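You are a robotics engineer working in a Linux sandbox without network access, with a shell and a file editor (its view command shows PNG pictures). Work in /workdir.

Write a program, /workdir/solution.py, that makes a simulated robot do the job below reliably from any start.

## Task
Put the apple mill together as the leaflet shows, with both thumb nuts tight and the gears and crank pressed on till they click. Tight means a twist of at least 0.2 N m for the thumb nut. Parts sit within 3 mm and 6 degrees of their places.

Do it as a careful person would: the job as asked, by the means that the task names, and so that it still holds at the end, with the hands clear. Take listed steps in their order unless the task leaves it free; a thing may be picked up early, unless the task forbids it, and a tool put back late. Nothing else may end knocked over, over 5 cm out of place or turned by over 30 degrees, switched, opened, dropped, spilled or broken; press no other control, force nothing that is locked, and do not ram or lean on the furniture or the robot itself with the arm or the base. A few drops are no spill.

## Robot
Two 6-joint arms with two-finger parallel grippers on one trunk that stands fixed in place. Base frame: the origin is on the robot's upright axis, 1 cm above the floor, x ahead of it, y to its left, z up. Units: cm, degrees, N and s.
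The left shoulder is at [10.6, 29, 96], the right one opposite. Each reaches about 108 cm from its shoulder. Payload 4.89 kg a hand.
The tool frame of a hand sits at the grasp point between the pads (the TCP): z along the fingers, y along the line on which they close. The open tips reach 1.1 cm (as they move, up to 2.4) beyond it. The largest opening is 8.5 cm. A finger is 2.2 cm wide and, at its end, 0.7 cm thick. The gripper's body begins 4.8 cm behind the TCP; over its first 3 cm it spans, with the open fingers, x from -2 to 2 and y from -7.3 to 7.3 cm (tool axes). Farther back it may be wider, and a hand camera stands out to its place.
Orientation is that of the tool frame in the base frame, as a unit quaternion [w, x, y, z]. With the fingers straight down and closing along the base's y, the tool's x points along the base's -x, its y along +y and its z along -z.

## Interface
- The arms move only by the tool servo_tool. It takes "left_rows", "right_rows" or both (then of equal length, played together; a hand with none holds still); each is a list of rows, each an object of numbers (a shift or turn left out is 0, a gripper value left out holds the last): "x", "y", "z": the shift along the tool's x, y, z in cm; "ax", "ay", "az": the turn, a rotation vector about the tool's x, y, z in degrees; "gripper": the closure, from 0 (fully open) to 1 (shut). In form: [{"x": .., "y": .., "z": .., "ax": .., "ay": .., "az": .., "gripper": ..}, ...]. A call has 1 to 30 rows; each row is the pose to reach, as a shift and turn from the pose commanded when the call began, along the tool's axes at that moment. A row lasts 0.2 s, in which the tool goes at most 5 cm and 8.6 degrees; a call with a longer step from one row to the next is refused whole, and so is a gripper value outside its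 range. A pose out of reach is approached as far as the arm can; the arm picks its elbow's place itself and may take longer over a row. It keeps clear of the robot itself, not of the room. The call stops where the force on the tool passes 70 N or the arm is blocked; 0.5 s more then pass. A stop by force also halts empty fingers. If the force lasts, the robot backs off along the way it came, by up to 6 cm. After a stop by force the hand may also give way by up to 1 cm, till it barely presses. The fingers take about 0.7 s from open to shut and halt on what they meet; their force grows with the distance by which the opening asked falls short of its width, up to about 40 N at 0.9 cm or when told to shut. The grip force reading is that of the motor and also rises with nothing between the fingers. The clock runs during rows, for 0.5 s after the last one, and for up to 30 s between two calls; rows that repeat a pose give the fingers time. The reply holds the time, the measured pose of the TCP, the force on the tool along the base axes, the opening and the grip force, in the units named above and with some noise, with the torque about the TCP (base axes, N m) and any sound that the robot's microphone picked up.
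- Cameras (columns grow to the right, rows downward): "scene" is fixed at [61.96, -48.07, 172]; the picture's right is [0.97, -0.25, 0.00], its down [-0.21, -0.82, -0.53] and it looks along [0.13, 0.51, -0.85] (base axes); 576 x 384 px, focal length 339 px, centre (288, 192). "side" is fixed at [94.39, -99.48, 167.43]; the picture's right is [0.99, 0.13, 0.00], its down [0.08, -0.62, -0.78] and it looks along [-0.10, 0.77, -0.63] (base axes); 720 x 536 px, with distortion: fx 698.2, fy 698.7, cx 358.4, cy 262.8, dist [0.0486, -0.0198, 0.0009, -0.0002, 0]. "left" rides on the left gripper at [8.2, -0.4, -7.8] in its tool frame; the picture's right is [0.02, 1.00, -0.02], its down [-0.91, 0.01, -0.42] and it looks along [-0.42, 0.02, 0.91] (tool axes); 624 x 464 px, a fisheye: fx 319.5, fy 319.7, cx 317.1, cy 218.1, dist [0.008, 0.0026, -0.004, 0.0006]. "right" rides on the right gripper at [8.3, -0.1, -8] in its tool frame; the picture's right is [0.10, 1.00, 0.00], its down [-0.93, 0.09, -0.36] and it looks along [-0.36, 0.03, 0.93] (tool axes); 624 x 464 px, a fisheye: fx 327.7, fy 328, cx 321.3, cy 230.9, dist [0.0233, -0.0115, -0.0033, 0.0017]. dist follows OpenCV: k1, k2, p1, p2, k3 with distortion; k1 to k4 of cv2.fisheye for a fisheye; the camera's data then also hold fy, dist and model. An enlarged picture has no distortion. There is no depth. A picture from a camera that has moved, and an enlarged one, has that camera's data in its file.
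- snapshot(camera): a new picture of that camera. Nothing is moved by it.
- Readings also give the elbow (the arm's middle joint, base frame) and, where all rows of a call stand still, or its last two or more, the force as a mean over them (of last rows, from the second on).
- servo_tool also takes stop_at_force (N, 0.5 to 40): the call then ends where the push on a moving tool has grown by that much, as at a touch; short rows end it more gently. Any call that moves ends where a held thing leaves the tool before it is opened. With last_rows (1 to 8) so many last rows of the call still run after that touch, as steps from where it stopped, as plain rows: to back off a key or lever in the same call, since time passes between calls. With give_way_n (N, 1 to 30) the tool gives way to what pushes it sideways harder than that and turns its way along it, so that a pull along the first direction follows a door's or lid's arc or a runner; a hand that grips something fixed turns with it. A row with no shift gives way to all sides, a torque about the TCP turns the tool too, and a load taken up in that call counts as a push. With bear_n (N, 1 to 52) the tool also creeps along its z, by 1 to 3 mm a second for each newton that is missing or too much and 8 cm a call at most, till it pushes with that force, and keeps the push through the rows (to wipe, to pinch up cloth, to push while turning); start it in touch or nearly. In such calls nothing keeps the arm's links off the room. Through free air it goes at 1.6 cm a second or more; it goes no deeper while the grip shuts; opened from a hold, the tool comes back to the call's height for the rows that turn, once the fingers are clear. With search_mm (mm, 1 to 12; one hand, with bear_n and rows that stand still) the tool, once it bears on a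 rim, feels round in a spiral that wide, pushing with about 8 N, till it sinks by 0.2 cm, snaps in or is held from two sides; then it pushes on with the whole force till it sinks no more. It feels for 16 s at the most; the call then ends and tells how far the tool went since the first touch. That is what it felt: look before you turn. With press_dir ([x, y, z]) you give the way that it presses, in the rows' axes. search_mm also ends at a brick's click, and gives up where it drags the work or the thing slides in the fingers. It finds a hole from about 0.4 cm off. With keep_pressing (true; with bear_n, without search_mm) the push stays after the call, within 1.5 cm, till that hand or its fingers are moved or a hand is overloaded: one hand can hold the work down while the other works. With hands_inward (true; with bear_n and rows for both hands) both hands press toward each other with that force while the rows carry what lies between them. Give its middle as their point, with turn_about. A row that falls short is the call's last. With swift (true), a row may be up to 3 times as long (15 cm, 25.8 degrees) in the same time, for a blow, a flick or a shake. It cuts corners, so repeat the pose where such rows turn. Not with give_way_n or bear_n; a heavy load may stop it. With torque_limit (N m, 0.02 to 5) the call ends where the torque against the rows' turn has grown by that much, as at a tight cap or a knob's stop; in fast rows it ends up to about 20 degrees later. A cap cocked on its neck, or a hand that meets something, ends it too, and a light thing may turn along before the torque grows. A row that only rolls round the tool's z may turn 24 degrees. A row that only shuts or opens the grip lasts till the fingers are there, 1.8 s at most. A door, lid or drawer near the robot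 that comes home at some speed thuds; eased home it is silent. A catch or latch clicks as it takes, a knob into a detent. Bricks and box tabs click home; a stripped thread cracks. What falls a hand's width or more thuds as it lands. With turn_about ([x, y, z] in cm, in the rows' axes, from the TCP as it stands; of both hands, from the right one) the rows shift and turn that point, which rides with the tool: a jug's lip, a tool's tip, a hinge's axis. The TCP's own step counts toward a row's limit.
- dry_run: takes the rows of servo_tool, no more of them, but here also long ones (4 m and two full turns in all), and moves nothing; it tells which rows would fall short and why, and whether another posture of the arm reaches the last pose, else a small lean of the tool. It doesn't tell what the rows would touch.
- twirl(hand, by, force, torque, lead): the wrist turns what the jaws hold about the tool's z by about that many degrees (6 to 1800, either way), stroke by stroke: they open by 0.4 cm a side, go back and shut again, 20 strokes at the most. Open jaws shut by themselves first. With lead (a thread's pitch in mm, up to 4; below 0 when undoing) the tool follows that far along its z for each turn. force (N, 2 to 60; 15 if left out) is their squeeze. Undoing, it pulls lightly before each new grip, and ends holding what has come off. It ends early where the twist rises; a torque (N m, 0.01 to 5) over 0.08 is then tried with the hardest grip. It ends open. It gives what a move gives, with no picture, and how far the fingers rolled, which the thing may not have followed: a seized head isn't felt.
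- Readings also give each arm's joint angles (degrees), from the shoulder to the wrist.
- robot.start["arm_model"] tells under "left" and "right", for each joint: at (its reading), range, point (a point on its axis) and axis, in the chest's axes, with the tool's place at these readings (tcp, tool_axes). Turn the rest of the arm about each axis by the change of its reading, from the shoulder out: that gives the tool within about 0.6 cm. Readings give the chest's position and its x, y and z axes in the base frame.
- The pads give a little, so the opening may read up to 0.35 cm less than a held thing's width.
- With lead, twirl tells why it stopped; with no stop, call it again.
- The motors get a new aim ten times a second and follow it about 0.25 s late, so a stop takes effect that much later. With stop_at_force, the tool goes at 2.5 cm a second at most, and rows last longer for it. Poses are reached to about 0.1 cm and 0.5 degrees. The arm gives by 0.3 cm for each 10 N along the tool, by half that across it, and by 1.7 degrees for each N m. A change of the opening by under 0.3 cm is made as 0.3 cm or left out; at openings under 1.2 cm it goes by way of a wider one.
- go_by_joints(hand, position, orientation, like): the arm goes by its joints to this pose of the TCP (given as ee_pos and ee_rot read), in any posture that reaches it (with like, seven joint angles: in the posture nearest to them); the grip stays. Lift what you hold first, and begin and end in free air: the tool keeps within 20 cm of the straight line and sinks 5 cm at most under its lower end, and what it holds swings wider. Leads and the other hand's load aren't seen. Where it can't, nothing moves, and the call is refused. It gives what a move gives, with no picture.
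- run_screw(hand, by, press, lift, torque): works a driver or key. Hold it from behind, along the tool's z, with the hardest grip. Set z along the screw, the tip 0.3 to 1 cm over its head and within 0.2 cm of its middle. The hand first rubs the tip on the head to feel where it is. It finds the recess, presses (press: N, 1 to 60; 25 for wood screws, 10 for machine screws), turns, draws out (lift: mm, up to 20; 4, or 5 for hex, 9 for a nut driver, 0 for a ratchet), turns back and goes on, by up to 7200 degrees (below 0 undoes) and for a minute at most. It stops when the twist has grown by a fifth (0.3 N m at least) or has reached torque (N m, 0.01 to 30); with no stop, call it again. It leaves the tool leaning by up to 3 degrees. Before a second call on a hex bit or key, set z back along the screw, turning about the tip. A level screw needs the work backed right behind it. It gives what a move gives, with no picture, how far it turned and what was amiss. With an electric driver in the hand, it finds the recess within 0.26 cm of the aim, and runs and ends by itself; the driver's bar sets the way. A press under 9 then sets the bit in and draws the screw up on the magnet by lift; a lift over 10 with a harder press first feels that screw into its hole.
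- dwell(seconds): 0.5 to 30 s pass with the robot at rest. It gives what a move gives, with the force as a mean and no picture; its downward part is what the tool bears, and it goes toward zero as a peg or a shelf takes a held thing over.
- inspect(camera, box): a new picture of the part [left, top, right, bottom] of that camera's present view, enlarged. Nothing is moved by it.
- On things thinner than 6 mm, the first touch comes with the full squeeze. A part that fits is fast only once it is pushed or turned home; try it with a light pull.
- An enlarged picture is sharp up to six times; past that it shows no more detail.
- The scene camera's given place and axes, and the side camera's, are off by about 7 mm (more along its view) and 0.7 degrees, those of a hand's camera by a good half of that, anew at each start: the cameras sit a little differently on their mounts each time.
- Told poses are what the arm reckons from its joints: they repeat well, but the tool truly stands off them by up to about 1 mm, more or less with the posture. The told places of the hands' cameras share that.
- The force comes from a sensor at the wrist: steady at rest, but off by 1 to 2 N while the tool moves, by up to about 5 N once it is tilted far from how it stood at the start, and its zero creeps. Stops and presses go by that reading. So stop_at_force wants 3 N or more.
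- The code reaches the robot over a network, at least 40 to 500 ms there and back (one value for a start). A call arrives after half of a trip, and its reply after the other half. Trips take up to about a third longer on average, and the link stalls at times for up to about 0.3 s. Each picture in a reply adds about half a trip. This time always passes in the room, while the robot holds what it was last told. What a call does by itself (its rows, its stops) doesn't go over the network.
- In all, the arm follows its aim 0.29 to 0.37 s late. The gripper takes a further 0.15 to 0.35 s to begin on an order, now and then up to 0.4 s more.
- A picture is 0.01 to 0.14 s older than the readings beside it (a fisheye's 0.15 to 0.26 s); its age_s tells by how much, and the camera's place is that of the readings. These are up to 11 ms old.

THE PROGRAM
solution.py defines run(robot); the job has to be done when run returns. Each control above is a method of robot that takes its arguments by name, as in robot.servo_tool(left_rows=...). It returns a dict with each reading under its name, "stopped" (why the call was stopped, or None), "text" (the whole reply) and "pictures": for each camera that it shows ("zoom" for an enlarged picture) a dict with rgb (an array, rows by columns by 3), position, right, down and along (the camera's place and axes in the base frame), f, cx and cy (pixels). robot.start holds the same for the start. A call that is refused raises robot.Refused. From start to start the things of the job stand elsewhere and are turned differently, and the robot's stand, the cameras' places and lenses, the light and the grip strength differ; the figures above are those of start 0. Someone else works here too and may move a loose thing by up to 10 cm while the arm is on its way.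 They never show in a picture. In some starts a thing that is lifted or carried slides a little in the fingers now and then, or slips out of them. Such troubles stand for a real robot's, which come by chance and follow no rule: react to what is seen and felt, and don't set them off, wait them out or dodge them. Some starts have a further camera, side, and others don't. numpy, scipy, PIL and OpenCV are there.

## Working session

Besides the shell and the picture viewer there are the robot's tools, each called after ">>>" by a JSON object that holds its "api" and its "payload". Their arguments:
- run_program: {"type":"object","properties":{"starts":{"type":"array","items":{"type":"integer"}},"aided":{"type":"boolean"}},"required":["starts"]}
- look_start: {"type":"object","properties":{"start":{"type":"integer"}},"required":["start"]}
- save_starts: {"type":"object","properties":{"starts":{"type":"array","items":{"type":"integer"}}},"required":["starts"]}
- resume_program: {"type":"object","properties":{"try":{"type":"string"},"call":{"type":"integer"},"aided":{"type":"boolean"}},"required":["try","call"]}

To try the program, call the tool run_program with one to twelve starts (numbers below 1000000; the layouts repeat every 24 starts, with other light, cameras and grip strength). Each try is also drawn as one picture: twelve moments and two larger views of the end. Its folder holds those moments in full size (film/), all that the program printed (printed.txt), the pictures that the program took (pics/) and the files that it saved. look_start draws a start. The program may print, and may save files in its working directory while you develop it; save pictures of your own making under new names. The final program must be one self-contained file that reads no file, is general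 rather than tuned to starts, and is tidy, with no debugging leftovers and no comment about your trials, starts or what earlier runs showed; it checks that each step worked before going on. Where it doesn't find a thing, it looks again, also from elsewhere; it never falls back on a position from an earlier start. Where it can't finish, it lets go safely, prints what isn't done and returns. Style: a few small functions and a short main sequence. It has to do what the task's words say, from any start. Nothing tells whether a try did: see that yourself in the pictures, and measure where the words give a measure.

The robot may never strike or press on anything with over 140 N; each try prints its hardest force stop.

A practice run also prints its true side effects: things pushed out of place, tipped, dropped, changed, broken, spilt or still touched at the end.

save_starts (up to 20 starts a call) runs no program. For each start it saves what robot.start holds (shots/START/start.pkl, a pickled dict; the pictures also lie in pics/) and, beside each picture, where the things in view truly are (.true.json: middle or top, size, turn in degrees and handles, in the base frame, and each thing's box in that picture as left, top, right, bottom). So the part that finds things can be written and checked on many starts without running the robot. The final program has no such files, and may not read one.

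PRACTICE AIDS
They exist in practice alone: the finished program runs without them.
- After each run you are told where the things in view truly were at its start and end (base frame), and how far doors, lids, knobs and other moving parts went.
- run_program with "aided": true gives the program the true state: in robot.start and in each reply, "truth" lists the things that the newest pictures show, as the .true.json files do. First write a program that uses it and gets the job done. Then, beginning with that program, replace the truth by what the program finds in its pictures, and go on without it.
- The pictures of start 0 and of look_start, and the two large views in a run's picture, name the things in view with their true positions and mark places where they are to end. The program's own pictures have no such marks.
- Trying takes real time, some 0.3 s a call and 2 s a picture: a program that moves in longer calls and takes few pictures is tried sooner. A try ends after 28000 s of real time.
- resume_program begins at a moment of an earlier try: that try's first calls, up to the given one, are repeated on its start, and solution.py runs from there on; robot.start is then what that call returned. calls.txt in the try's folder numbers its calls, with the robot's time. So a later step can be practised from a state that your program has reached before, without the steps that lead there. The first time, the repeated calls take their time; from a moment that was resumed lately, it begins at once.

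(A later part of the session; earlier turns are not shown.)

```bash
cd /workdir && wc -l src/* && cat src/g_bench.py
```

```text
  212 src/a_geometry.py
  203 src/b_parts.py
  162 src/c_vision.py
  185 src/d_arm.py
   57 src/e_calibrate.py
  145 src/f_find.py
  215 src/g_bench.py
  257 src/h_plan.py
   16 src/head.py
  396 src/i_steps.py
   58 src/j_main.py
 1906 total
# ---------------------------------------------------------------- the bench: what is where, and how to get there

class Thing:
    """`seat` is its pose on the frame once it is fitted; `held` is its pose in the tool that has it by `grip`."""

    def __init__(self, kind, pose):
        self.kind, self.shape, self.pose = kind, kind.shape, pose
        self.seat = self.grip = self.held = None

    def has_fallen(self):
        return all(((self.pose @ self.kind.alike)[:, 2, :3] @ T[2, :3]).max() < 0.8 for T in self.kind.stances)


# Tool poses of the right arm, mirrored for the left: x, y, and turns about z, x and y.
SURVEY = [shift(x, y, 109) @ turn("z", a) @ turn("x", b) @ turn("y", c) @ DOWN for x, y, a, b, c in (
    (80, -30, -100, -15, 25), (78, -72, -90, 0, 15), (66, -60, 10, 25, -10), (70, -44, 130, 10, -10),
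    (80, -46, 90, 10, 30), (74, -6, 90, -15, 25), (68, -20, -10, -20, -10))]
VIEWPOINTS = (shift(), shift(-7, -4, 1), shift(-4, 3, 2))
PARKED = shift(40, -68, 113) @ turn("z", -45) @ DOWN
PARKED_JOINTS = posture("right", PARKED)
WORKSPACE = np.array([(42, -94), (132, 94)])
STOCK = (FRAME, HOPPER, GUARD, DISH, ROLLER, REST, BOARD, CRANK, LARGE_GEAR, SMALL_GEAR, BAR, NUT, CRATE)
MOVABLE = (HOPPER, GUARD, DISH, BOARD, CRANK, LARGE_GEAR, SMALL_GEAR, BAR, NUT)
LOOKALIKES = {FRAME: [turn("z", 180)], NUT: [shift(z=2) @ DOWN], GUARD: [shift(z=2.2) @ DOWN]}


def is_seen(kind, found):
    """Whether a fit is good enough; many edges of the dish and the gears show only faintly."""
    return found.score > (0.34 if kind in (DISH, *GEARS) else 0.41)


def raised(side, T, level):
    """The pose lifted to a level, and drawn toward the shoulder as far as that needs."""
    inward = unit((mirrored(side, shift(*SHOULDER))[:3, 3] - T[:3, 3]) * (1, 1, 0))
    poses = [shift(*(inward * pull + UP * max(0, level - T[2, 3]))) @ T for pull in range(0, 30, 2)]
    return next((U for U in poses if posture(side, U)[2] > 14), None)


class Bench:
    """The arms and the things on the table; nothing is put down in the `reserved` shapes.

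    `handled` is the part that a hand went for last."""

    def __init__(self, robot):
        self.arms = [Arm(robot, side) for side in HANDS]
        self.things, self.reserved, self.viewpoints = [], [], itertools.cycle(VIEWPOINTS)
        self.table = self.tabletop = self.frame = self.handled = None

    def all(self, kind):
        return [thing for thing in self.things if thing.kind is kind]

    def fitted(self):
        return [thing for thing in self.things if thing.seat is not None]

    def loose(self):
        """The parts that may be moved out of the way."""
        return [thing for thing in self.things if thing.kind in MOVABLE and thing.seat is None]

    def imagine(self, gone, added=()):
        bench = copy.copy(self)
        bench.things = [thing for thing in self.things if thing not in gone] + list(added)
        return bench

    def besides(self, *things):
        return [(thing.shape, thing.pose) for thing in self.things if thing not in things]

    def other(self, arm):
        return self.arms[arm is self.arms[0]]

    def put(self, thing, T):
        """Notes a thing's new pose; the frame and the fitted parts go along with each other."""
        thing.pose = T
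        if thing.seat is not None:
            self.frame.pose = T @ inv(thing.seat)
        for part in self.fitted():
            part.pose = self.frame.pose @ part.seat

    def room(self, arm, T, opening, part=None, held=None, enough=1.0, alone=False):
        """The least gap round the arm with its tool at T, about to take a part or holding it.

        If it works alone, the other arm counts as parked."""
        q, fingers, other = posture(arm.side, T), jaws(round(opening, 1)), self.other(arm)
        if np.isnan(q).any() or apply(T, fingers.corners)[:, 2].min() < self.table + 0.1:
            return -1.0
        balls, radii = arm_balls(arm.side, q)
        if (balls[WRIST, 0] - radii[WRIST]).min() < TRUNK_FRONT:
            return -1.0
        shapes = [(fingers, T), (arm.housing, T)] + ([] if held is None else [(part.shape, T @ held)])
        gaps = [enough, (balls[:, 2] - radii).min() - self.table - 1]
        gaps += [apply(P, shape.corners)[:, 2].min() - self.table for shape, P in shapes[1:]]
        there = mirrored(other.side, PARKED) if alone else other.pose
        for shape, P in self.besides(part) + [(jaws(round(other.opening, 1)), there), (other.housing, there)]:
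            gaps += [gap(*moving, shape, P, enough) for moving in shapes]
            gaps.append(shape.closest(apply(inv(P), balls[LOWER_ARM]), enough + 5.5) - 5.5)
            if min(gaps) < -0.3:
                return -1.0
        their, sizes = arm_balls(other.side, PARKED_JOINTS if alone else other.joints)
        gaps.append((norm(balls[:, None] - their, axis=2) - radii[:, None] - sizes).min() - 2)
        return min(gaps + [shape.closest(apply(inv(P), their), enough + 8) - 8 for shape, P in shapes])

    def route(self, arm, goal, opening):
        """The lowest way to the goal that keeps well clear of everything, and above where loose parts may be put."""
        load, start = arm.load, arm.aim
        lowest = apply(load.held, load.shape.corners) if load else jaws(0).corners
        floor = self.table + 10 + max(-(lowest @ T[2, :3]).min() for T in (start, goal))
        for margin, level in itertools.product((2.5, 0.8), np.arange(floor, self.table + 48, 4)):
            a, b = raised(arm.side, start, level), raised(arm.side, goal, level)
            if a is None or b is None:
                continue
            across = sweep(arm.side, posture(arm.side, a), posture(arm.side, b))
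            legs = straight(start, a, 2) + straight(b, goal, 2)
            needs = [min(norm((T - end)[:axes, 3]) for end in (start, goal))
                     for poses, axes in ((across, 3), (legs, 2)) for T in poses]
            if all(self.room(arm, T, opening, load, load and load.held, 2.6) > min(margin, 0.35 * need - 0.3)
                   for T, need in zip(across + legs, needs)):
                return straight(start, a) + [a] + across + straight(b, goal) + [goal] * 2
        raise Trouble(f"there is no free way for the {arm.side} arm")

    def travel(self, arm, goal, opening=None):
        if not arm.follow(self.route(arm, goal, max(arm.opening, opening or 0)), opening):
            raise Trouble(f"the {arm.side} arm was {arm.stopped}")

    def park(self, arm):
        goal = mirrored(arm.side, PARKED)
        if self.table is None:
            arm.follow(sweep(arm.side, arm.joints, posture(arm.side, goal)))
        elif apart(arm.pose, goal)[0] > 2:
            self.travel(arm, goal)

    def measure(self, thing, views, sigma, coarse=True):
        found = fit(thing.shape, thing.pose, views, sigma, self.besides(thing), coarse)
        log('    fit', thing.kind.name, round(found.score, 2), found.count, numbers(inv(thing.pose) @ found.pose))  #dbg
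        drawn(views, thing, found, self.besides(thing))  #dbg
        return found

    def confirm(self, thing, view, sigma):
        for wider in (1, 3):
            found = self.measure(thing, [view], wider * sigma)
            if is_seen(thing.kind, found):
                return self.put(thing, found.pose)
        raise Trouble(f"the {thing.kind.name} is not where it was")

    def tour(self):
        """Pictures of the whole table from high above it, each time from somewhat different places."""
        views, aside = [], next(self.viewpoints)
        for arm in self.arms[::-1]:
            self.park(self.other(arm))
            for T in SURVEY:
                way = sweep(arm.side, arm.joints, posture("right", aside @ T))
                arm.follow(way + way[-1:] * 2, WIDEST)
                views.append(arm.look())
        return views

    def survey(self):
        """Looks over the table, and finds whatever is new or no longer where it was."""
        views = self.tour()
        if self.table is None:
            self.get_bearings(views)
        top = TopView(views, *WORKSPACE, self.table)
        self.forget_moved(views, [thing for thing in self.things if thing.seat is None and thing.kind is not LEAFLET])
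        self.look_for(FRAME, top)
        if not self.all(FRAME):
            raise Trouble("the frame is not to be seen")
        self.frame = self.all(FRAME)[0]
        self.put(self.frame, self.frame.pose)
        for kind in STOCK:
            self.look_for(kind, top)

    def get_bearings(self, views):
        corrections, points = calibrate(views)
        for arm in self.arms:
            arm.correction = corrections[arm.side]
        over = ((points[:, :2] > WORKSPACE[0]) & (points[:, :2] < WORKSPACE[1])).all(1) & (points[:, 2] > 40)
        self.table = commonest(points[over, 2], 0.12)
        self.tabletop = find_table(TopView(views, *WORKSPACE, self.table), points)
        self.things = [Thing(LEAFLET, T) for T in find_leaflet(views, points, self.table)]

    def forget_moved(self, views, things):
        for thing in things:
            found = self.measure(thing, best_views(views, thing.shape, thing.pose), lying(thing.pose, 0.1, 1), False)
            if not is_seen(thing.kind, found) or thing is self.handled:
                self.things.remove(thing)

    def candidates(self, kind, top, others):
        """Fits of the kind at the places where the top view suggests it, the likeliest first."""
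        shape, fits = kind.shape, []

        def may_be(T):
            middle = apply(T, [shape.middle])
            return on_table(self.tabletop, middle, 0) and reach(middle) < 110 + shape.radius and is_free(shape, T, others)

        def fit_at(T, views):
            riders = [(part.shape, T @ part.seat) for part in self.fitted() if kind is FRAME]
            return fit(shape, T, views, lying(T, 0.3, 30 / shape.radius), others + riders)

        for number, stance in enumerate(kind.stances + kind.falls):
            for T in itertools.islice(filter(may_be, (T for _, T in top.match(kind, stance))), 4 + 2 * kind.count):
                views = best_views(top.views, shape, T)
                found = max((fit_at(P, views) for P in T @ [np.eye(4), *LOOKALIKES.get(kind, ())]), key=evidence)
                fits.append((merit(found) * (1 if number < len(kind.stances) else 0.87), found))
        return [found for _, found in sorted(fits, key=first, reverse=True) if found.count > 100]

    def look_for(self, kind, top):
        kinds = list(ROLLERS) if kind is ROLLER else [kind] * kind.count
        for thing in self.things:
            if thing.kind in kinds:
                kinds.remove(thing.kind)
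        others, poses = self.besides(*self.fitted() * (kind is FRAME)), []
        for found in self.candidates(kind, top, others) if kinds else ():
            free = is_free(kind.shape, found.pose, others + [(kind.shape, T) for T in poses])
            if is_seen(kind, found) and free and len(poses) < len(kinds):
                poses.append(found.pose)
                log('found', kind.name, round(found.score, 2), found.pose[:3, 3], round(heading(found.pose)), found.pose[2, :3])  #dbg
        finds = tell_rollers(top.views, kinds, poses, others) if kind is ROLLER else zip(kinds, poses)
        self.things += [Thing(*find) for find in finds]
```

```bash
cd /workdir && cat src/i_steps.py
```

```text
# ---------------------------------------------------------------- carrying parts

def pinched(part, place, angle):
    """Uncertainty of a held part, in its own axes: it can only slide along the pads, and a gear roll between them."""
    closing, rolling = abs(part.held[1, :3]), UP * (part.kind in GEARS)
    return np.r_[place * (1 - closing) + 0.05 * closing, 0.6 * (1 - closing) + angle * (closing + rolling)]


def grasp(bench, plan):
    arm, part, grip = plan.arm, plan.part, plan.grip
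    log('plan', part.kind.name, arm.side, round(plan.cost, 1), 'direct' if plan.direct else 'stopover', plan.end[:3, 3], 'tool z', (plan.start @ grip.pose)[:3, 2], (plan.end @ grip.pose)[:3, 2])  #dbg
    bench.handled, part.grip = part, grip
    bench.park(bench.other(arm))
    bench.put(part, plan.start)
    bench.travel(arm, part.pose @ grip.pose @ shift(z=-BACK), grip.width + PLAY)
    bench.confirm(part, arm.look(), lying(part.pose, 0.3, 15 / part.shape.radius))
    T = part.pose @ grip.pose
    if not (arm.slide(T @ shift(z=-5)) and arm.slide(T, 0.5, stop_at_force=6)):
        raise Trouble(f"the fingers met something on their way to the {part.kind.name}")
    arm.open(0)
    if abs(arm.opening - grip.width) > min(0.45, 0.5 * grip.width):
        raise Trouble(f"the fingers missed the {part.kind.name}")
    along_pads = motion(numbers(inv(arm.pose) @ T) * (1, 0, 1, 0, 1, 0))
    arm.load, part.held = part, along_pads @ inv(grip.pose)


def take(bench, plan):
    grasp(bench, plan)
    if not plan.arm.slide(shift(z=3) @ plan.arm.aim, 0.5, stop_at_force=16):
        let_go(plan.arm)
        raise Trouble(f"the {plan.part.kind.name} is caught on something")


def slides(bench, arm, view):
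    """Fits of the load as if it had slid in the fingers, each with a doubt; a slide straight down has the least."""
    part, down = arm.load, arm.pose[:3, 1] * arm.pose[2, 1] - UP
    yield 1.8, bench.measure(part, [view], pinched(part, 0.5, 5))
    if part.kind not in (NUT, *GEARS):
        yield 0.8, max((fit(part.shape, shift(*down * depth) @ part.pose, [view], pinched(part, 0.12, 2.5),
                            bench.besides(part), coarse=False) for depth in np.arange(0.3, 2, 0.25)), key=evidence)


def see_load(bench, arm, view):
    """Measures how the load sits in the fingers."""
    part = arm.load
    part.pose = arm.pose @ part.held
    still = bench.measure(part, [view], pinched(part, 0.08, 0.5), coarse=False)
    options = [(still.score, still.pose if still.count > 250 and still.score > 0.55 else part.pose)]
    options += [(slid.score - min(0.15, doubt / math.sqrt(slid.count)), slid.pose)
                for doubt, slid in slides(bench, arm, view) if slid.count > 40 and is_seen(part.kind, slid)]
    if max(options, key=first) is not options[0]: log('    SLID', numbers(inv(part.pose) @ max(options, key=first)[1]))  #dbg
    part.pose = max(options, key=first)[1]
    part.held = inv(arm.pose) @ part.pose


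def let_go(arm):
    part, arm.load = arm.load, None
    arm.open(max(arm.opening, part.grip.width + RELEASE))
    arm.slide(arm.aim @ shift(z=-BACK))


def set_down(bench, arm, spot):
    part = arm.load
    bench.travel(arm, shift(z=3) @ spot @ inv(part.held))
    see_load(bench, arm, arm.look())
    T = spot @ inv(part.held)
    if arm.slide(shift(z=0.6) @ T, 0.5, stop_at_force=6):
        arm.slide(shift(z=-0.8) @ T, 0.1, stop_at_force=4)
    let_go(arm)
    bench.put(part, spot)
    bench.confirm(part, arm.look(), lying(spot, 0.3, 15 / part.shape.radius))


def fetch(bench, part, goal):
    """Gets the part into a hand that can bring it to the goal; a fallen one is first laid the right way up."""
    if part.has_fallen():
        move_aside(bench, part)
    for _ in range(5):
        plan = plan_carry(bench, part, goal)
        if plan is NO_PLAN:
            make_room(bench, part, goal, 0)
            continue
        take(bench, plan)
        if plan.direct:
            return plan
        set_down(bench, plan.arm, plan.end)
    raise Trouble(f"the {part.kind.name} can't be brought to its place")


def make_room(bench, part, goal, depth):
    """Moves aside a neighbour that keeps the hands from the part or from its goal."""
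    ends = [(part.shape, T) for T in (part.pose, goal.poses[0])]
    near = sorted((thing for thing in bench.loose() + [bench.frame] * (not bench.fitted()) if thing is not part),
                  key=lambda thing: min(gap(*end, thing.shape, thing.pose, 30) for end in ends) + 30 * (thing is bench.frame))
    for count, thing in enumerate(near if depth < 3 else (), 1):
        plan = plan_carry(bench.imagine(near[:count]), part, goal)
        if plan is NO_PLAN:
            continue
        keep_out = [(part.shape, plan.end)]
        for T in (plan.start @ plan.grip.pose, plan.end @ plan.grip.pose):
            balls = arm_balls(plan.arm.side, posture(plan.arm.side, T))[0][LOWER_ARM]
            keep_out += [(jaws(WIDEST), T), (plan.arm.housing, T), *((BALL, shift(*ball)) for ball in balls)]
        if thing is not bench.frame:
            return move_aside(bench, thing, keep_out, depth + 1)
        ways = Ways(bench, stays=part)
        for _, way, blockers in ways.best(np.where(ways.gaps(keep_out) > 3, 0, np.inf)):
            return move_frame(bench, way, blockers, depth + 1)
    raise Trouble(f"there is no way to move the {part.kind.name}")


def move_aside(bench, part, keep_out=(), depth=0):
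    for _ in range(5):
        plan = plan_aside(bench, part, [*keep_out, *bench.reserved])
        if plan is NO_PLAN:
            make_room(bench, part, Goal([part.pose]), depth)
            continue
        take(bench, plan)
        set_down(bench, plan.arm, plan.end)
        if plan.direct:
            return
    raise Trouble(f"there is no room for the {part.kind.name}")


def stands_at(thing, T):
    return np.less(apart(thing.pose, T), (1.5, 4)).all()


def move_frame(bench, way, blockers, depth=0):
    """Clears the way and slides the frame along it; lifted by one wall, it would pry the fingers open."""
    frame, eased = bench.frame, shift(z=0.8)
    bench.reserved += [(BASE, T) for T in way[::2]]
    for part in blockers:
        if stands_at(frame, way[0]):
            move_aside(bench, part, depth=depth)
    while len(way) > 1 and stands_at(frame, way[0]):
        plan, count = plan_shove(bench, way)
        arm, tools = plan.arm, eased @ way[:count] @ plan.grip.pose
        grasp(bench, plan)
        arm.slide(eased @ arm.aim)
        arm.follow([T for A, B in zip([arm.aim, *tools[1:]], tools[1:]) for T in straight(A, B, 0.5, 2.6)], stop_at_force=40)
        arm.slide(shift(z=tools[0, 2, 3] - eased[2, 3] - arm.pose[2, 3]) @ arm.pose, 0.3)
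        let_go(arm)
        frame.pose = shift(*frame.pose[:2, 3], bench.table) @ turn("z", heading(frame.pose))
        bench.confirm(frame, arm.look(), lying(frame.pose, 0.5, 1.5))
        way = way[count - 1:]


def stand_frame(bench):
    """Stands the frame where both arms can work on it, after moving the parts that it would hit or hem in."""
    for _ in range(5):
        way, blockers = plan_workplace(bench)
        bench.reserved = [(WORKROOM, way[-1])]
        move_frame(bench, way, blockers)
        if stands_at(bench.frame, way[-1]):
            return
    raise Trouble("the frame can't be brought to a workplace")


def empty_hand(bench, arm):
    """Puts down what the hand holds, or draws it back from what it may stand round, and parks it."""
    part = arm.load
    if part and part.kind is FRAME:
        let_go(arm)
    elif part and arm.has_lost_hold():
        bench.things.remove(part)
        let_go(arm)
    elif part:
        for spot in itertools.islice(free_spots(bench, part, arm.pose[:2, 3]), 300):
            cost, end = Holds(bench, arm, part, Goal([spot]), RELEASE).best(part.grip)
            if cost < 9:
                set_down(bench, arm, end)
                break
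    elif bench.table and arm.pose[2, 3] < bench.table + 28 and bench.room(arm, arm.pose, arm.opening, enough=2) < 2:
        arm.open(arm.opening + RELEASE)
        arm.slide(arm.aim @ shift(z=-5), 0.5, stop_at_force=10)
    bench.park(arm)


# ---------------------------------------------------------------- fitting parts

OUT = np.array([0.0, -1.0, 0.0])
FIRST_TURN = 120
SPIRAL = [shift(*turn("z", 137.5 * k)[:2, 0] * 0.065 * math.sqrt(k)) for k in range(2, 22)]
TWISTS = [turn("z", s * angle) for angle in (3, 6, 9, 12) for s in SIDES]
HELD_BY_WALL = (DISH, HOPPER)  # These would tilt if the hand bore on them to feel round.
STANDING = np.array([0.2, 0.2, 0.08, 0.2, 0.2, 0.6])

# The kind of part, where it goes on the frame, and the way out from there. So far along that way it is
# well clear of the frame (entry), about to touch it (hover), and as far in as it goes freely (stop).
Seat = namedtuple("Seat", "kind pose way entry hover stop", defaults=[0.0])


def on_shaft(x, y):
    return shift(x, y, AXLE_HEIGHT) @ turn("x", 90)


def meshing(small):
    """The large gear's place, turned so that its teeth go between those of the small one."""
    angle = heading(turn("x", -90) @ small.seat)
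    return on_shaft(AXLE, -8.15) @ turn("z", (180 - 12 * angle) / 16)


def prop(bench, x):
    """Sets the shut fingers against the back wall, behind a shaft, so that the frame can't give way."""
    F = bench.frame.pose
    arm, T = rear_arm(bench, F), plan_prop(bench, F, x)
    if T is None:
        raise Trouble("the other hand can't get behind the frame")
    arm.open(0)
    bench.travel(arm, T @ shift(z=-4))
    arm.slide(T, 0.5, stop_at_force=5)
    arm.slide(shift(*F[:3, :3] @ OUT * 2.4) @ T, 0.1, stop_at_force=4)


class Fitting:
    """A held part on its way into its seat."""

    def __init__(self, bench, plan, seat):
        self.bench, self.arm, self.part, self.seat = bench, plan.arm, plan.part, seat
        self.place, self.aside, self.arm.clicked = inv(bench.frame.pose) @ plan.end, np.eye(4), False
        self.landmark = bench.all(HOPPER)[0] if seat.kind is GUARD else bench.frame

    def tool(self, distance):
        off = self.seat.pose @ shift(z=distance) @ self.aside @ inv(self.seat.pose)
        return self.bench.frame.pose @ off @ self.place @ inv(self.part.held)

    def distance(self):
        return (inv(self.bench.frame.pose) @ self.arm.pose @ self.part.held - self.place)[:3, 3] @ self.seat.way

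    def inward(self):
        return self.bench.frame.pose[:3, :3] @ -self.seat.way

    def sight(self, slack=1):
        view = self.arm.look()
        see_load(self.bench, self.arm, view)
        self.bench.confirm(self.landmark, view, STANDING * (slack, slack, 1, 1, 1, slack))
        if self.part.kind is LARGE_GEAR and self.distance() > 3:
            self.mesh(view)

    def mesh(self, view):
        """Sees how the small gear's teeth stand now."""
        small = self.bench.all(SMALL_GEAR)[0]
        found = self.bench.measure(small, [view], (0.08, 0.08, 0.08, 0.5, 0.5, 8))
        if is_seen(SMALL_GEAR, found):
            small.seat = small.seat @ turn("z", heading(inv(small.pose) @ found.pose))
            self.place = min(meshing(small) @ LARGE_GEAR.alike, key=lambda T: apart(T, self.place)[1])

    def line_up(self):
        self.aside = np.eye(4)
        self.sight(2)
        for _ in range(3):
            self.arm.slide(self.tool(self.seat.hover), 0.5, stop_at_force=6)
            self.sight()
            log('    hover off', numbers(inv(self.tool(self.seat.hover) @ self.part.held) @ self.part.pose))  #dbg
            if np.less(apart(self.part.pose, self.tool(self.seat.hover) @ self.part.held), (0.1, 0.55)).all():
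                break

    def is_in(self):
        log('    distance', round(self.distance(), 2))  #dbg
        return self.distance() < self.seat.stop + 0.18

    def withdraw(self):
        """Draws the part out again; False if it holds fast."""
        before = self.distance()
        out = shift(*self.inward() * min(0, before - self.seat.entry)) @ self.arm.aim
        return self.arm.slide(out, 0.15, stop_at_force=4 if self.seat.stop else 10) \
            or self.distance() > before + 0.6 and self.withdraw()

    def advance(self):
        self.arm.slide(self.tool(self.seat.stop - 0.3), 0.2 if self.seat.way is UP else 0.12,
                       stop_at_force=3.5 if self.part.kind in HELD_BY_WALL else 6)

    def peck(self, tries):
        """Where the part has caught, eases it off and tries it a little aside."""
        middle, caught = self.aside, self.distance()
        for aside in tries:
            if self.is_in():
                return
            if self.distance() < caught - 0.5:
                return self.peck(tries)
            self.arm.slide(self.tool(caught + 0.25), 0.2)
            self.aside = middle @ aside
            if self.arm.slide(self.tool(caught + 0.25), 0.1, stop_at_force=5):
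                self.advance()

    def insert(self):
        self.bench.travel(self.arm, self.tool(self.seat.entry))
        if self.seat.way is OUT:
            self.sight(2)
            prop(self.bench, self.place[0, 3])
        for attempt in range(3):
            self.line_up()
            checkpoint(self.bench, 'hover ' + self.part.kind.name)  #dbg
            self.advance()
            if self.part.kind is LARGE_GEAR and 1.1 < self.distance() < 1.7:
                self.peck(TWISTS)
            if self.part.kind in HELD_BY_WALL or attempt == 2:
                self.peck(SPIRAL)
            elif attempt or not self.is_in():
                self.arm.feel(self.inward())
            self.sight()
            if self.is_in() and (self.part.kind is not NUT or self.start_thread()):
                return
            self.withdraw()
        raise Trouble(f"the {self.part.kind.name} doesn't go into its place")

    def start_thread(self):
        """Turns the nut on without letting go of it, and tries it with a light pull."""
        nut, held = shift(z=-0.12) @ self.arm.pose @ self.part.held, self.part.held
        self.arm.follow([nut @ turn("z", -angle) @ inv(held) for angle in range(0, FIRST_TURN + 1, 8)])
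        self.arm.slide(self.arm.pose)
        return not self.withdraw() and self.is_in()

    def tighten(self):
        self.place = self.place @ turn("z", -FIRST_TURN)
        height, self.part.held = self.distance(), inv(self.part.grip.pose)
        self.arm.open(self.part.grip.width + RELEASE)
        self.arm.slide(self.tool(height), 0.2)
        for _ in range(5):
            self.arm.call("twirl", hand=self.arm.side, by=1800, torque=0.35, lead=1.25)
            if "torque asked for" in self.arm.stopped and self.distance() < height - 0.3:
                return
        let_go(self.arm)
        raise Trouble("the thumb nut doesn't come tight")

    def press(self):
        """Pushes harder and harder till the part clicks home, and takes the other hand off the frame."""
        start, before, helper = self.arm.pose, self.arm.force, self.bench.other(self.arm)
        for depth in np.arange(0.4, 5.5, 0.25):
            if self.arm.clicked or apart(start, self.arm.pose)[0] > 2.8 or norm(self.arm.force - before) > 56:
                break
            self.arm.slide(shift(*self.inward() * depth) @ start)
        self.arm.slide(self.arm.pose)
        helper.slide(shift(*self.inward() * 1.5) @ helper.aim @ shift(z=-3), 1)
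        if not self.arm.clicked and self.withdraw():
            raise Trouble(f"the {self.part.kind.name} doesn't click home")

    def centre(self, F):
        """Slides the guard to the middle of the frame, last seen at F, since its play adds to the hopper's."""
        bench, frame = self.bench, self.bench.frame
        if apart(frame.pose, F)[0] < 0.7:
            bench.put(frame, F)
            bench.put(frame, bench.measure(frame, [self.arm.look()], STANDING).pose)
            self.arm.slide(shift(z=0.05 + 0.03 * max(0, self.arm.force[2])) @ self.arm.pose)
            for _ in range(3):
                off = (frame.pose @ self.place - self.part.pose)[:2, 3]
                log('    off centre', off)  #dbg
                if norm(off) > 0.06:
                    self.arm.slide(shift(*off + 0.03 * unit(off)) @ self.arm.aim, 0.05, stop_at_force=5)

    def leave(self):
        """Lets go, and checks that the part sits in its place."""
        bench, part = self.bench, self.part
        let_go(self.arm)
        view, part.seat = self.arm.look(), self.place
        bench.confirm(self.landmark, view, STANDING * (3, 3, 1, 1, 1, 3))
        found = bench.measure(part, [view], (0.15, 0.15, 0.15, 1.5, 1.5, 1.5))
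        log('   seated', part.kind.name, round(found.score, 2), numbers(inv(part.pose) @ found.pose))  #dbg
        off = apart(*(T @ shift(*part.shape.middle) for T in (part.pose, found.pose)))
        sits = is_seen(part.kind, found) and np.less(off, (0.18 if part.kind is DISH else 0.27, 5)).all()
        bench.handled = None
        if not (sits or self.seat.stop):
            part.seat, part.pose = None, found.pose
            raise Trouble(f"the {part.kind.name} doesn't sit in its place")
        checkpoint(bench, 'done ' + part.kind.name)  #dbg


def mount(bench, seat):
    """Fits the part for this seat; of two alike, it takes the one that lies more to the seat's side."""
    if any(part.kind is seat.kind and apart(part.seat, seat.pose)[0] < 2 for part in bench.fitted()):
        return
    F = bench.frame.pose
    loose = [part for part in bench.all(seat.kind) if part.seat is None]
    if not loose:
        raise Trouble(f"the {seat.kind.name} is not to be seen")
    part = max(loose, key=lambda part: part.pose[1, 3] * (F @ seat.pose - F)[1, 3])
    goal = Goal([F @ seat.pose], F[:3, :3] @ seat.way * seat.entry, HANDS if seat.way is UP else [bench.other(rear_arm(bench, F)).side],
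                FIRST_TURN * (seat.kind is NUT), True)
    bench.reserved = [(WORKROOM, F)]
    for thing in bench.loose() if seat.way is OUT else ():
        if thing.kind in (HOPPER, CRANK) and thing is not part and gap(thing.shape, thing.pose, WORKROOM, F) < 0:
            move_aside(bench, thing)
    fitting = Fitting(bench, fetch(bench, part, goal), seat)
    try:
        fitting.insert()
        if seat.kind is NUT:
            fitting.tighten()
        elif seat.way is OUT:
            fitting.press()
        elif seat.kind is GUARD:
            fitting.centre(F)
    except Trouble:
        if fitting.arm.load:
            fitting.withdraw()
        raise
    fitting.leave()
```

```bash
cd /workdir && cat src/j_main.py src/head.py; cat src/f_find.py
```

```text
# ---------------------------------------------------------------- the job

def seats(bench):
    """The leaflet's steps in their order; each is worked out when its turn has come."""
    yield Seat(DISH, shift(z=1.45), UP, 13, 1.2)
    yield from (Seat(kind, shift(x, 0, AXLE_HEIGHT), UP, 5.5, 1.8) for kind, x in rollers(bench.frame.pose))
    yield from (Seat(BOARD, shift(6.6 * s, 0, 8.05), UP, 7.1, 4.5) for s in SIDES)
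    yield from (Seat(BAR, shift(0, WALL * s, WALL_TOP), UP, 5.2, 2.55) for s in SIDES)
    yield from (Seat(NUT, shift(0, WALL * s, 13.35), UP, 4, 1.35, 0.78) for s in SIDES)
    yield Seat(SMALL_GEAR, on_shaft(-AXLE, -8.15), OUT, 6, 3.1, 0.2)
    yield Seat(LARGE_GEAR, meshing(bench.all(SMALL_GEAR)[0]), OUT, 8, 5.4, 0.2)
    yield Seat(CRANK, on_shaft(AXLE, -11.1), OUT, 5.3, 2.4, 0.2)
    yield Seat(HOPPER, shift(z=HOPPER_HEIGHT), UP, 5.2, 2.7)
    yield Seat(GUARD, bench.all(HOPPER)[0].seat @ shift(z=7.2), UP, 4.5, 1.7)


def clear_hands(bench):
    for arm in sorted(bench.arms, key=lambda arm: arm.load is not None):
        empty_hand(bench, arm)


def persist(bench, step, *arguments):
    """Does a step; after a mishap it clears the hands, looks over the table and tries anew, rather by another grip."""
    for attempt in range(8):
        try:
            if attempt or bench.frame is None:
                clear_hands(bench)
                bench.survey()
                checkpoint(bench, 'survey')  #dbg
            step(bench, *arguments)
            return True
        except (Trouble, ValueError) as trouble:
            log('TROUBLE', trouble, '' if isinstance(trouble, Trouble) else __import__('traceback').format_exc())  #dbg
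            print(f"Mishap: {trouble}.")
            if bench.handled:
                bench.handled.grip.cost += 0.7
    return False


def finish(bench):
    """Leaves both hands empty and clear; a load with no free way to a place is lowered where it is."""
    for arm in sorted(bench.arms, key=lambda arm: arm.load is not None):
        with suppress(Trouble):
            empty_hand(bench, arm)
        with suppress(Trouble):
            if arm.load:
                arm.slide(shift(z=bench.table - arm.pose[2, 3]) @ arm.aim, 0.4, stop_at_force=4)
                let_go(arm)
            bench.park(arm)


def run(robot):
    bench = Bench(robot)
    done = persist(bench, stand_frame) and all(persist(bench, mount, seat) for seat in seats(bench))
    finish(bench)
    fitted = [part.kind for part in bench.fitted()]
    missing = [kind.name for kind in PARTS if fitted.count(kind) < kind.count]
    print("The mill is put together." if done else f"Not fitted: {', '.join(missing)}.")
import copy
import itertools
import math
import re
from collections import namedtuple
from contextlib import suppress
from functools import cached_property, lru_cache
from operator import itemgetter

import cv2
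import numpy as np
from scipy import ndimage
from scipy.sparse import csgraph, csr_matrix
from scipy.spatial import ConvexHull
from scipy.spatial.transform import Rotation
from scipy.stats import trim_mean
# ---------------------------------------------------------------- finding things on the table

CELL = 0.25


class TopView:
    """Maps of the edges that the views agree on, at any height over a patch of the table."""

    def __init__(self, views, low, high, table):
        self.views, self.low, self.table, self.levels = views, np.array(low, float), table, {}
        self.size = (np.ceil((high - self.low) / CELL / 4) * 4).astype(int)

    def level(self, height):
        """Edge directions as doubled angles, so that texture with no direction cancels out."""
        if height not in self.levels:
            xs, ys = np.meshgrid(*(self.low[k] + (np.arange(0, self.size[k], 4) + 1.5) * CELL for k in (0, 1)))
            points = np.c_[xs.ravel(), ys.ravel(), np.full(xs.size, self.table + height)]
            total, weights = np.zeros((*self.size[::-1], 2), np.float32), 0.25
            for view in self.views:
                rays = view.pose[:3, 3] - points
                weight = np.clip(unit(rays)[:, 2] * 3 - 1.5, 0.02, 1) * view.clear(points) * np.minimum(1, 45 / norm(rays, axis=1))
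                weight = cv2.erode(np.float32(weight.reshape(xs.shape)), None)
                weight, pixels = (cv2.resize(np.float32(a), tuple(self.size))
                                  for a in (weight, view.project(points).reshape(*xs.shape, 2)))
                total += weight[..., None] * directions(cv2.remap(view.image, pixels, None, cv2.INTER_LINEAR))
                weights += weight
            total /= weights[..., None]
            self.levels[height] = cv2.split(cv2.GaussianBlur(total, (0, 0), 0.7) - 0.7 * cv2.blur(total, (13, 13)))
        return self.levels[height]

    def match(self, kind, stance):
        """The poses, best first, at which the outline of a part in that stance lies on the most edges."""
        edges = outline(kind, stance)
        radius = norm(edges[:, :2], axis=1).max()
        border = math.ceil(radius / CELL) + 1
        heights = np.round(edges[:, 2] * 2) / 2
        maps = {height: [np.pad(m, border) for m in self.level(height)] for height in set(heights)}
        period = kind.period(stance)
        best, yaws = np.zeros(self.size[::-1], np.float32), np.zeros(self.size[::-1], np.float32)
        for yaw in np.linspace(0, period, math.ceil(math.radians(period) * radius / 0.6), endpoint=False):
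            cells = np.round(apply(turn("z", yaw), edges[:, :3])[:, :2] / CELL).astype(int) + border
            angles = 2 * (np.arctan2(edges[:, 4], edges[:, 3]) + math.radians(yaw))
            score = np.zeros_like(best)
            for (x, y), angle, height in zip(cells, angles, heights):
                for share, part in zip((-math.cos(angle), -math.sin(angle)), maps[height]):
                    cv2.scaleAdd(part[y:y + len(best), x:x + best.shape[1]], share / len(edges), score, score)
            yaws[score > best] = yaw
            best = np.maximum(best, score)
        ys, xs = np.nonzero((best == ndimage.maximum_filter(best, 11)) & (best > max(0.04, 0.55 * best.max())))
        return [(best[y, x], shift(*(self.low + CELL * np.array([x, y])), self.table) @ turn("z", yaws[y, x]) @ stance)
                for y, x in sorted(zip(ys, xs), key=lambda cell: -best[cell])]


def directions(image):
    gx, gy = cv2.Sobel(image, -1, 1, 0, scale=1 / 8), cv2.Sobel(image, -1, 0, 1, scale=1 / 8)
    xx, xy, yy = (cv2.transform(a, np.ones((1, 3), np.float32)) for a in (gx * gx, gx * gy, gy * gy))
    return cv2.merge([xx - yy, 2 * xy]) / (xx + yy + 0.06 ** 2)[..., None]


def outline(kind, stance):
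    """Some fairly level edges of a part in that stance, as they show from above."""
    eye = apply(inv(stance), 1000 * UP)
    edges = kind.shape.edges(eye)
    edges = edges[~kind.shape.hides(edges[:, :3] + 0.1 * unit(eye), eye)]
    edges = np.c_[apply(stance, edges[:, :3]), edges[:, 3:] @ stance[:3, :3].T]
    edges = edges[abs(edges[:, 5]) < 0.65]
    covered = (norm(edges[:, None, :2] - edges[:, :2], axis=2) < 0.25) & (edges[:, None, 2] < edges[:, 2] - 0.3)
    edges = edges[~covered.any(1)]
    return edges[np.random.default_rng(0).permutation(len(edges))[:max(80, int(3 * kind.shape.radius))]]


def lying(T, place, yaw):
    """Uncertainty of a thing that lies on the table, in its own axes."""
    up = abs(T[2, :3])
    return np.r_[place * (1 - up) + 0.06 * up, 0.15 * (1 - up) + yaw * up]


def best_views(views, shape, T, count=3):
    points = apply(T, shape.corners[::len(shape.corners) // 20 + 1])

    def worth(view):
        ray = view.pose[:3, 3] - points.mean(0)
        return view.clear(points).mean() ** 2 * ray[2] / (ray @ ray)

    return sorted(views, key=worth, reverse=True)[:count]


def evidence(found):
    return (found.score - 0.25) * found.count


def merit(found):
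    return (found.score - 0.25) * found.count ** 0.25


def is_free(shape, T, others):
    """Whether none of the other things is in that place already."""
    return all(gap(shape, T, other, P) > -0.45 and norm(apply(T, shape.middle) - apply(P, other.middle)) > 1.5
               for other, P in others)


def tell_rollers(views, kinds, poses, others):
    """Which kind of roller lies at each of the poses, and which way it points, as (kind, pose)."""
    others = [*others, *((ROLLER.shape, T @ shift(z=-0.3)) for T in poses)]

    @lru_cache(None)
    def likeness(kind, number, angle):
        T, total = poses[number] @ turn("z", angle), 0.0
        for view in best_views(views, kind.shape, T, 6):
            edges = view.edges(kind.shape, T, others)
            ends = edges[abs(edges[:, 1]) > 8.3]
            total += (Scan(view, ends, T).support() - 0.3).sum() if len(ends) else 0
        log('roller', kind.name, number, angle, round(total))  #dbg
        return total

    ways = [[max(((kind, number, angle) for angle in (0, 180)), key=lambda way: likeness(*way))
             for number, kind in enumerate(order)] for order in itertools.permutations(kinds, len(poses))]
    best = max(ways, key=lambda choice: sum(likeness(*way) for way in choice))
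    return [(kind, poses[number] @ turn("z", angle)) for kind, number, angle in best]


def find_leaflet(views, points, table):
    """The leaflet is the leaning plane that most of the raised points lie on."""
    points = points[(points[:, 2] > table + 1) & (points[:, 2] < table + 28) & (norm(points[:, :2], axis=1) < 160)]
    options = []
    for yaw in range(-60, 61):
        ahead, aside, up = apply(turn("z", -yaw), points).T
        foot = ahead - (up - table) / math.tan(math.radians(60))
        middle = commonest(foot, 0.25)
        on = abs(foot - middle) < 0.35
        options.append((on.sum(), turn("z", yaw) @ shift(middle, np.percentile(aside[on], (1, 99)).mean(), table)))
    count, T = max(options, key=lambda option: option[0])
    found = fit(LEAFLET.shape, T, best_views(views, LEAFLET.shape, T, 5), (0.2, 2, 0.03, 0.1, 0.3, 0.7))
    return [found.pose] if count > 40 else []


def on_table(tabletop, points, rim):
    """Whether all the points are at least `rim` inside the table top at that pose."""
    return (abs(apply(inv(tabletop), points)[..., :2]) < TABLE.shape.corners[:, :2].max(0) - rim).all((-1, -2))


def find_table(top, points):
    """The table top is the oblong that lies on edges, and round the points that were seen at its height."""
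    grain = points[abs(points[:, 2] - top.table) < 0.25, None]
    return max(top.match(TABLE, np.eye(4)), key=lambda guess: guess[0] * on_table(guess[1], grain, -1).mean() ** 3)[1]
```

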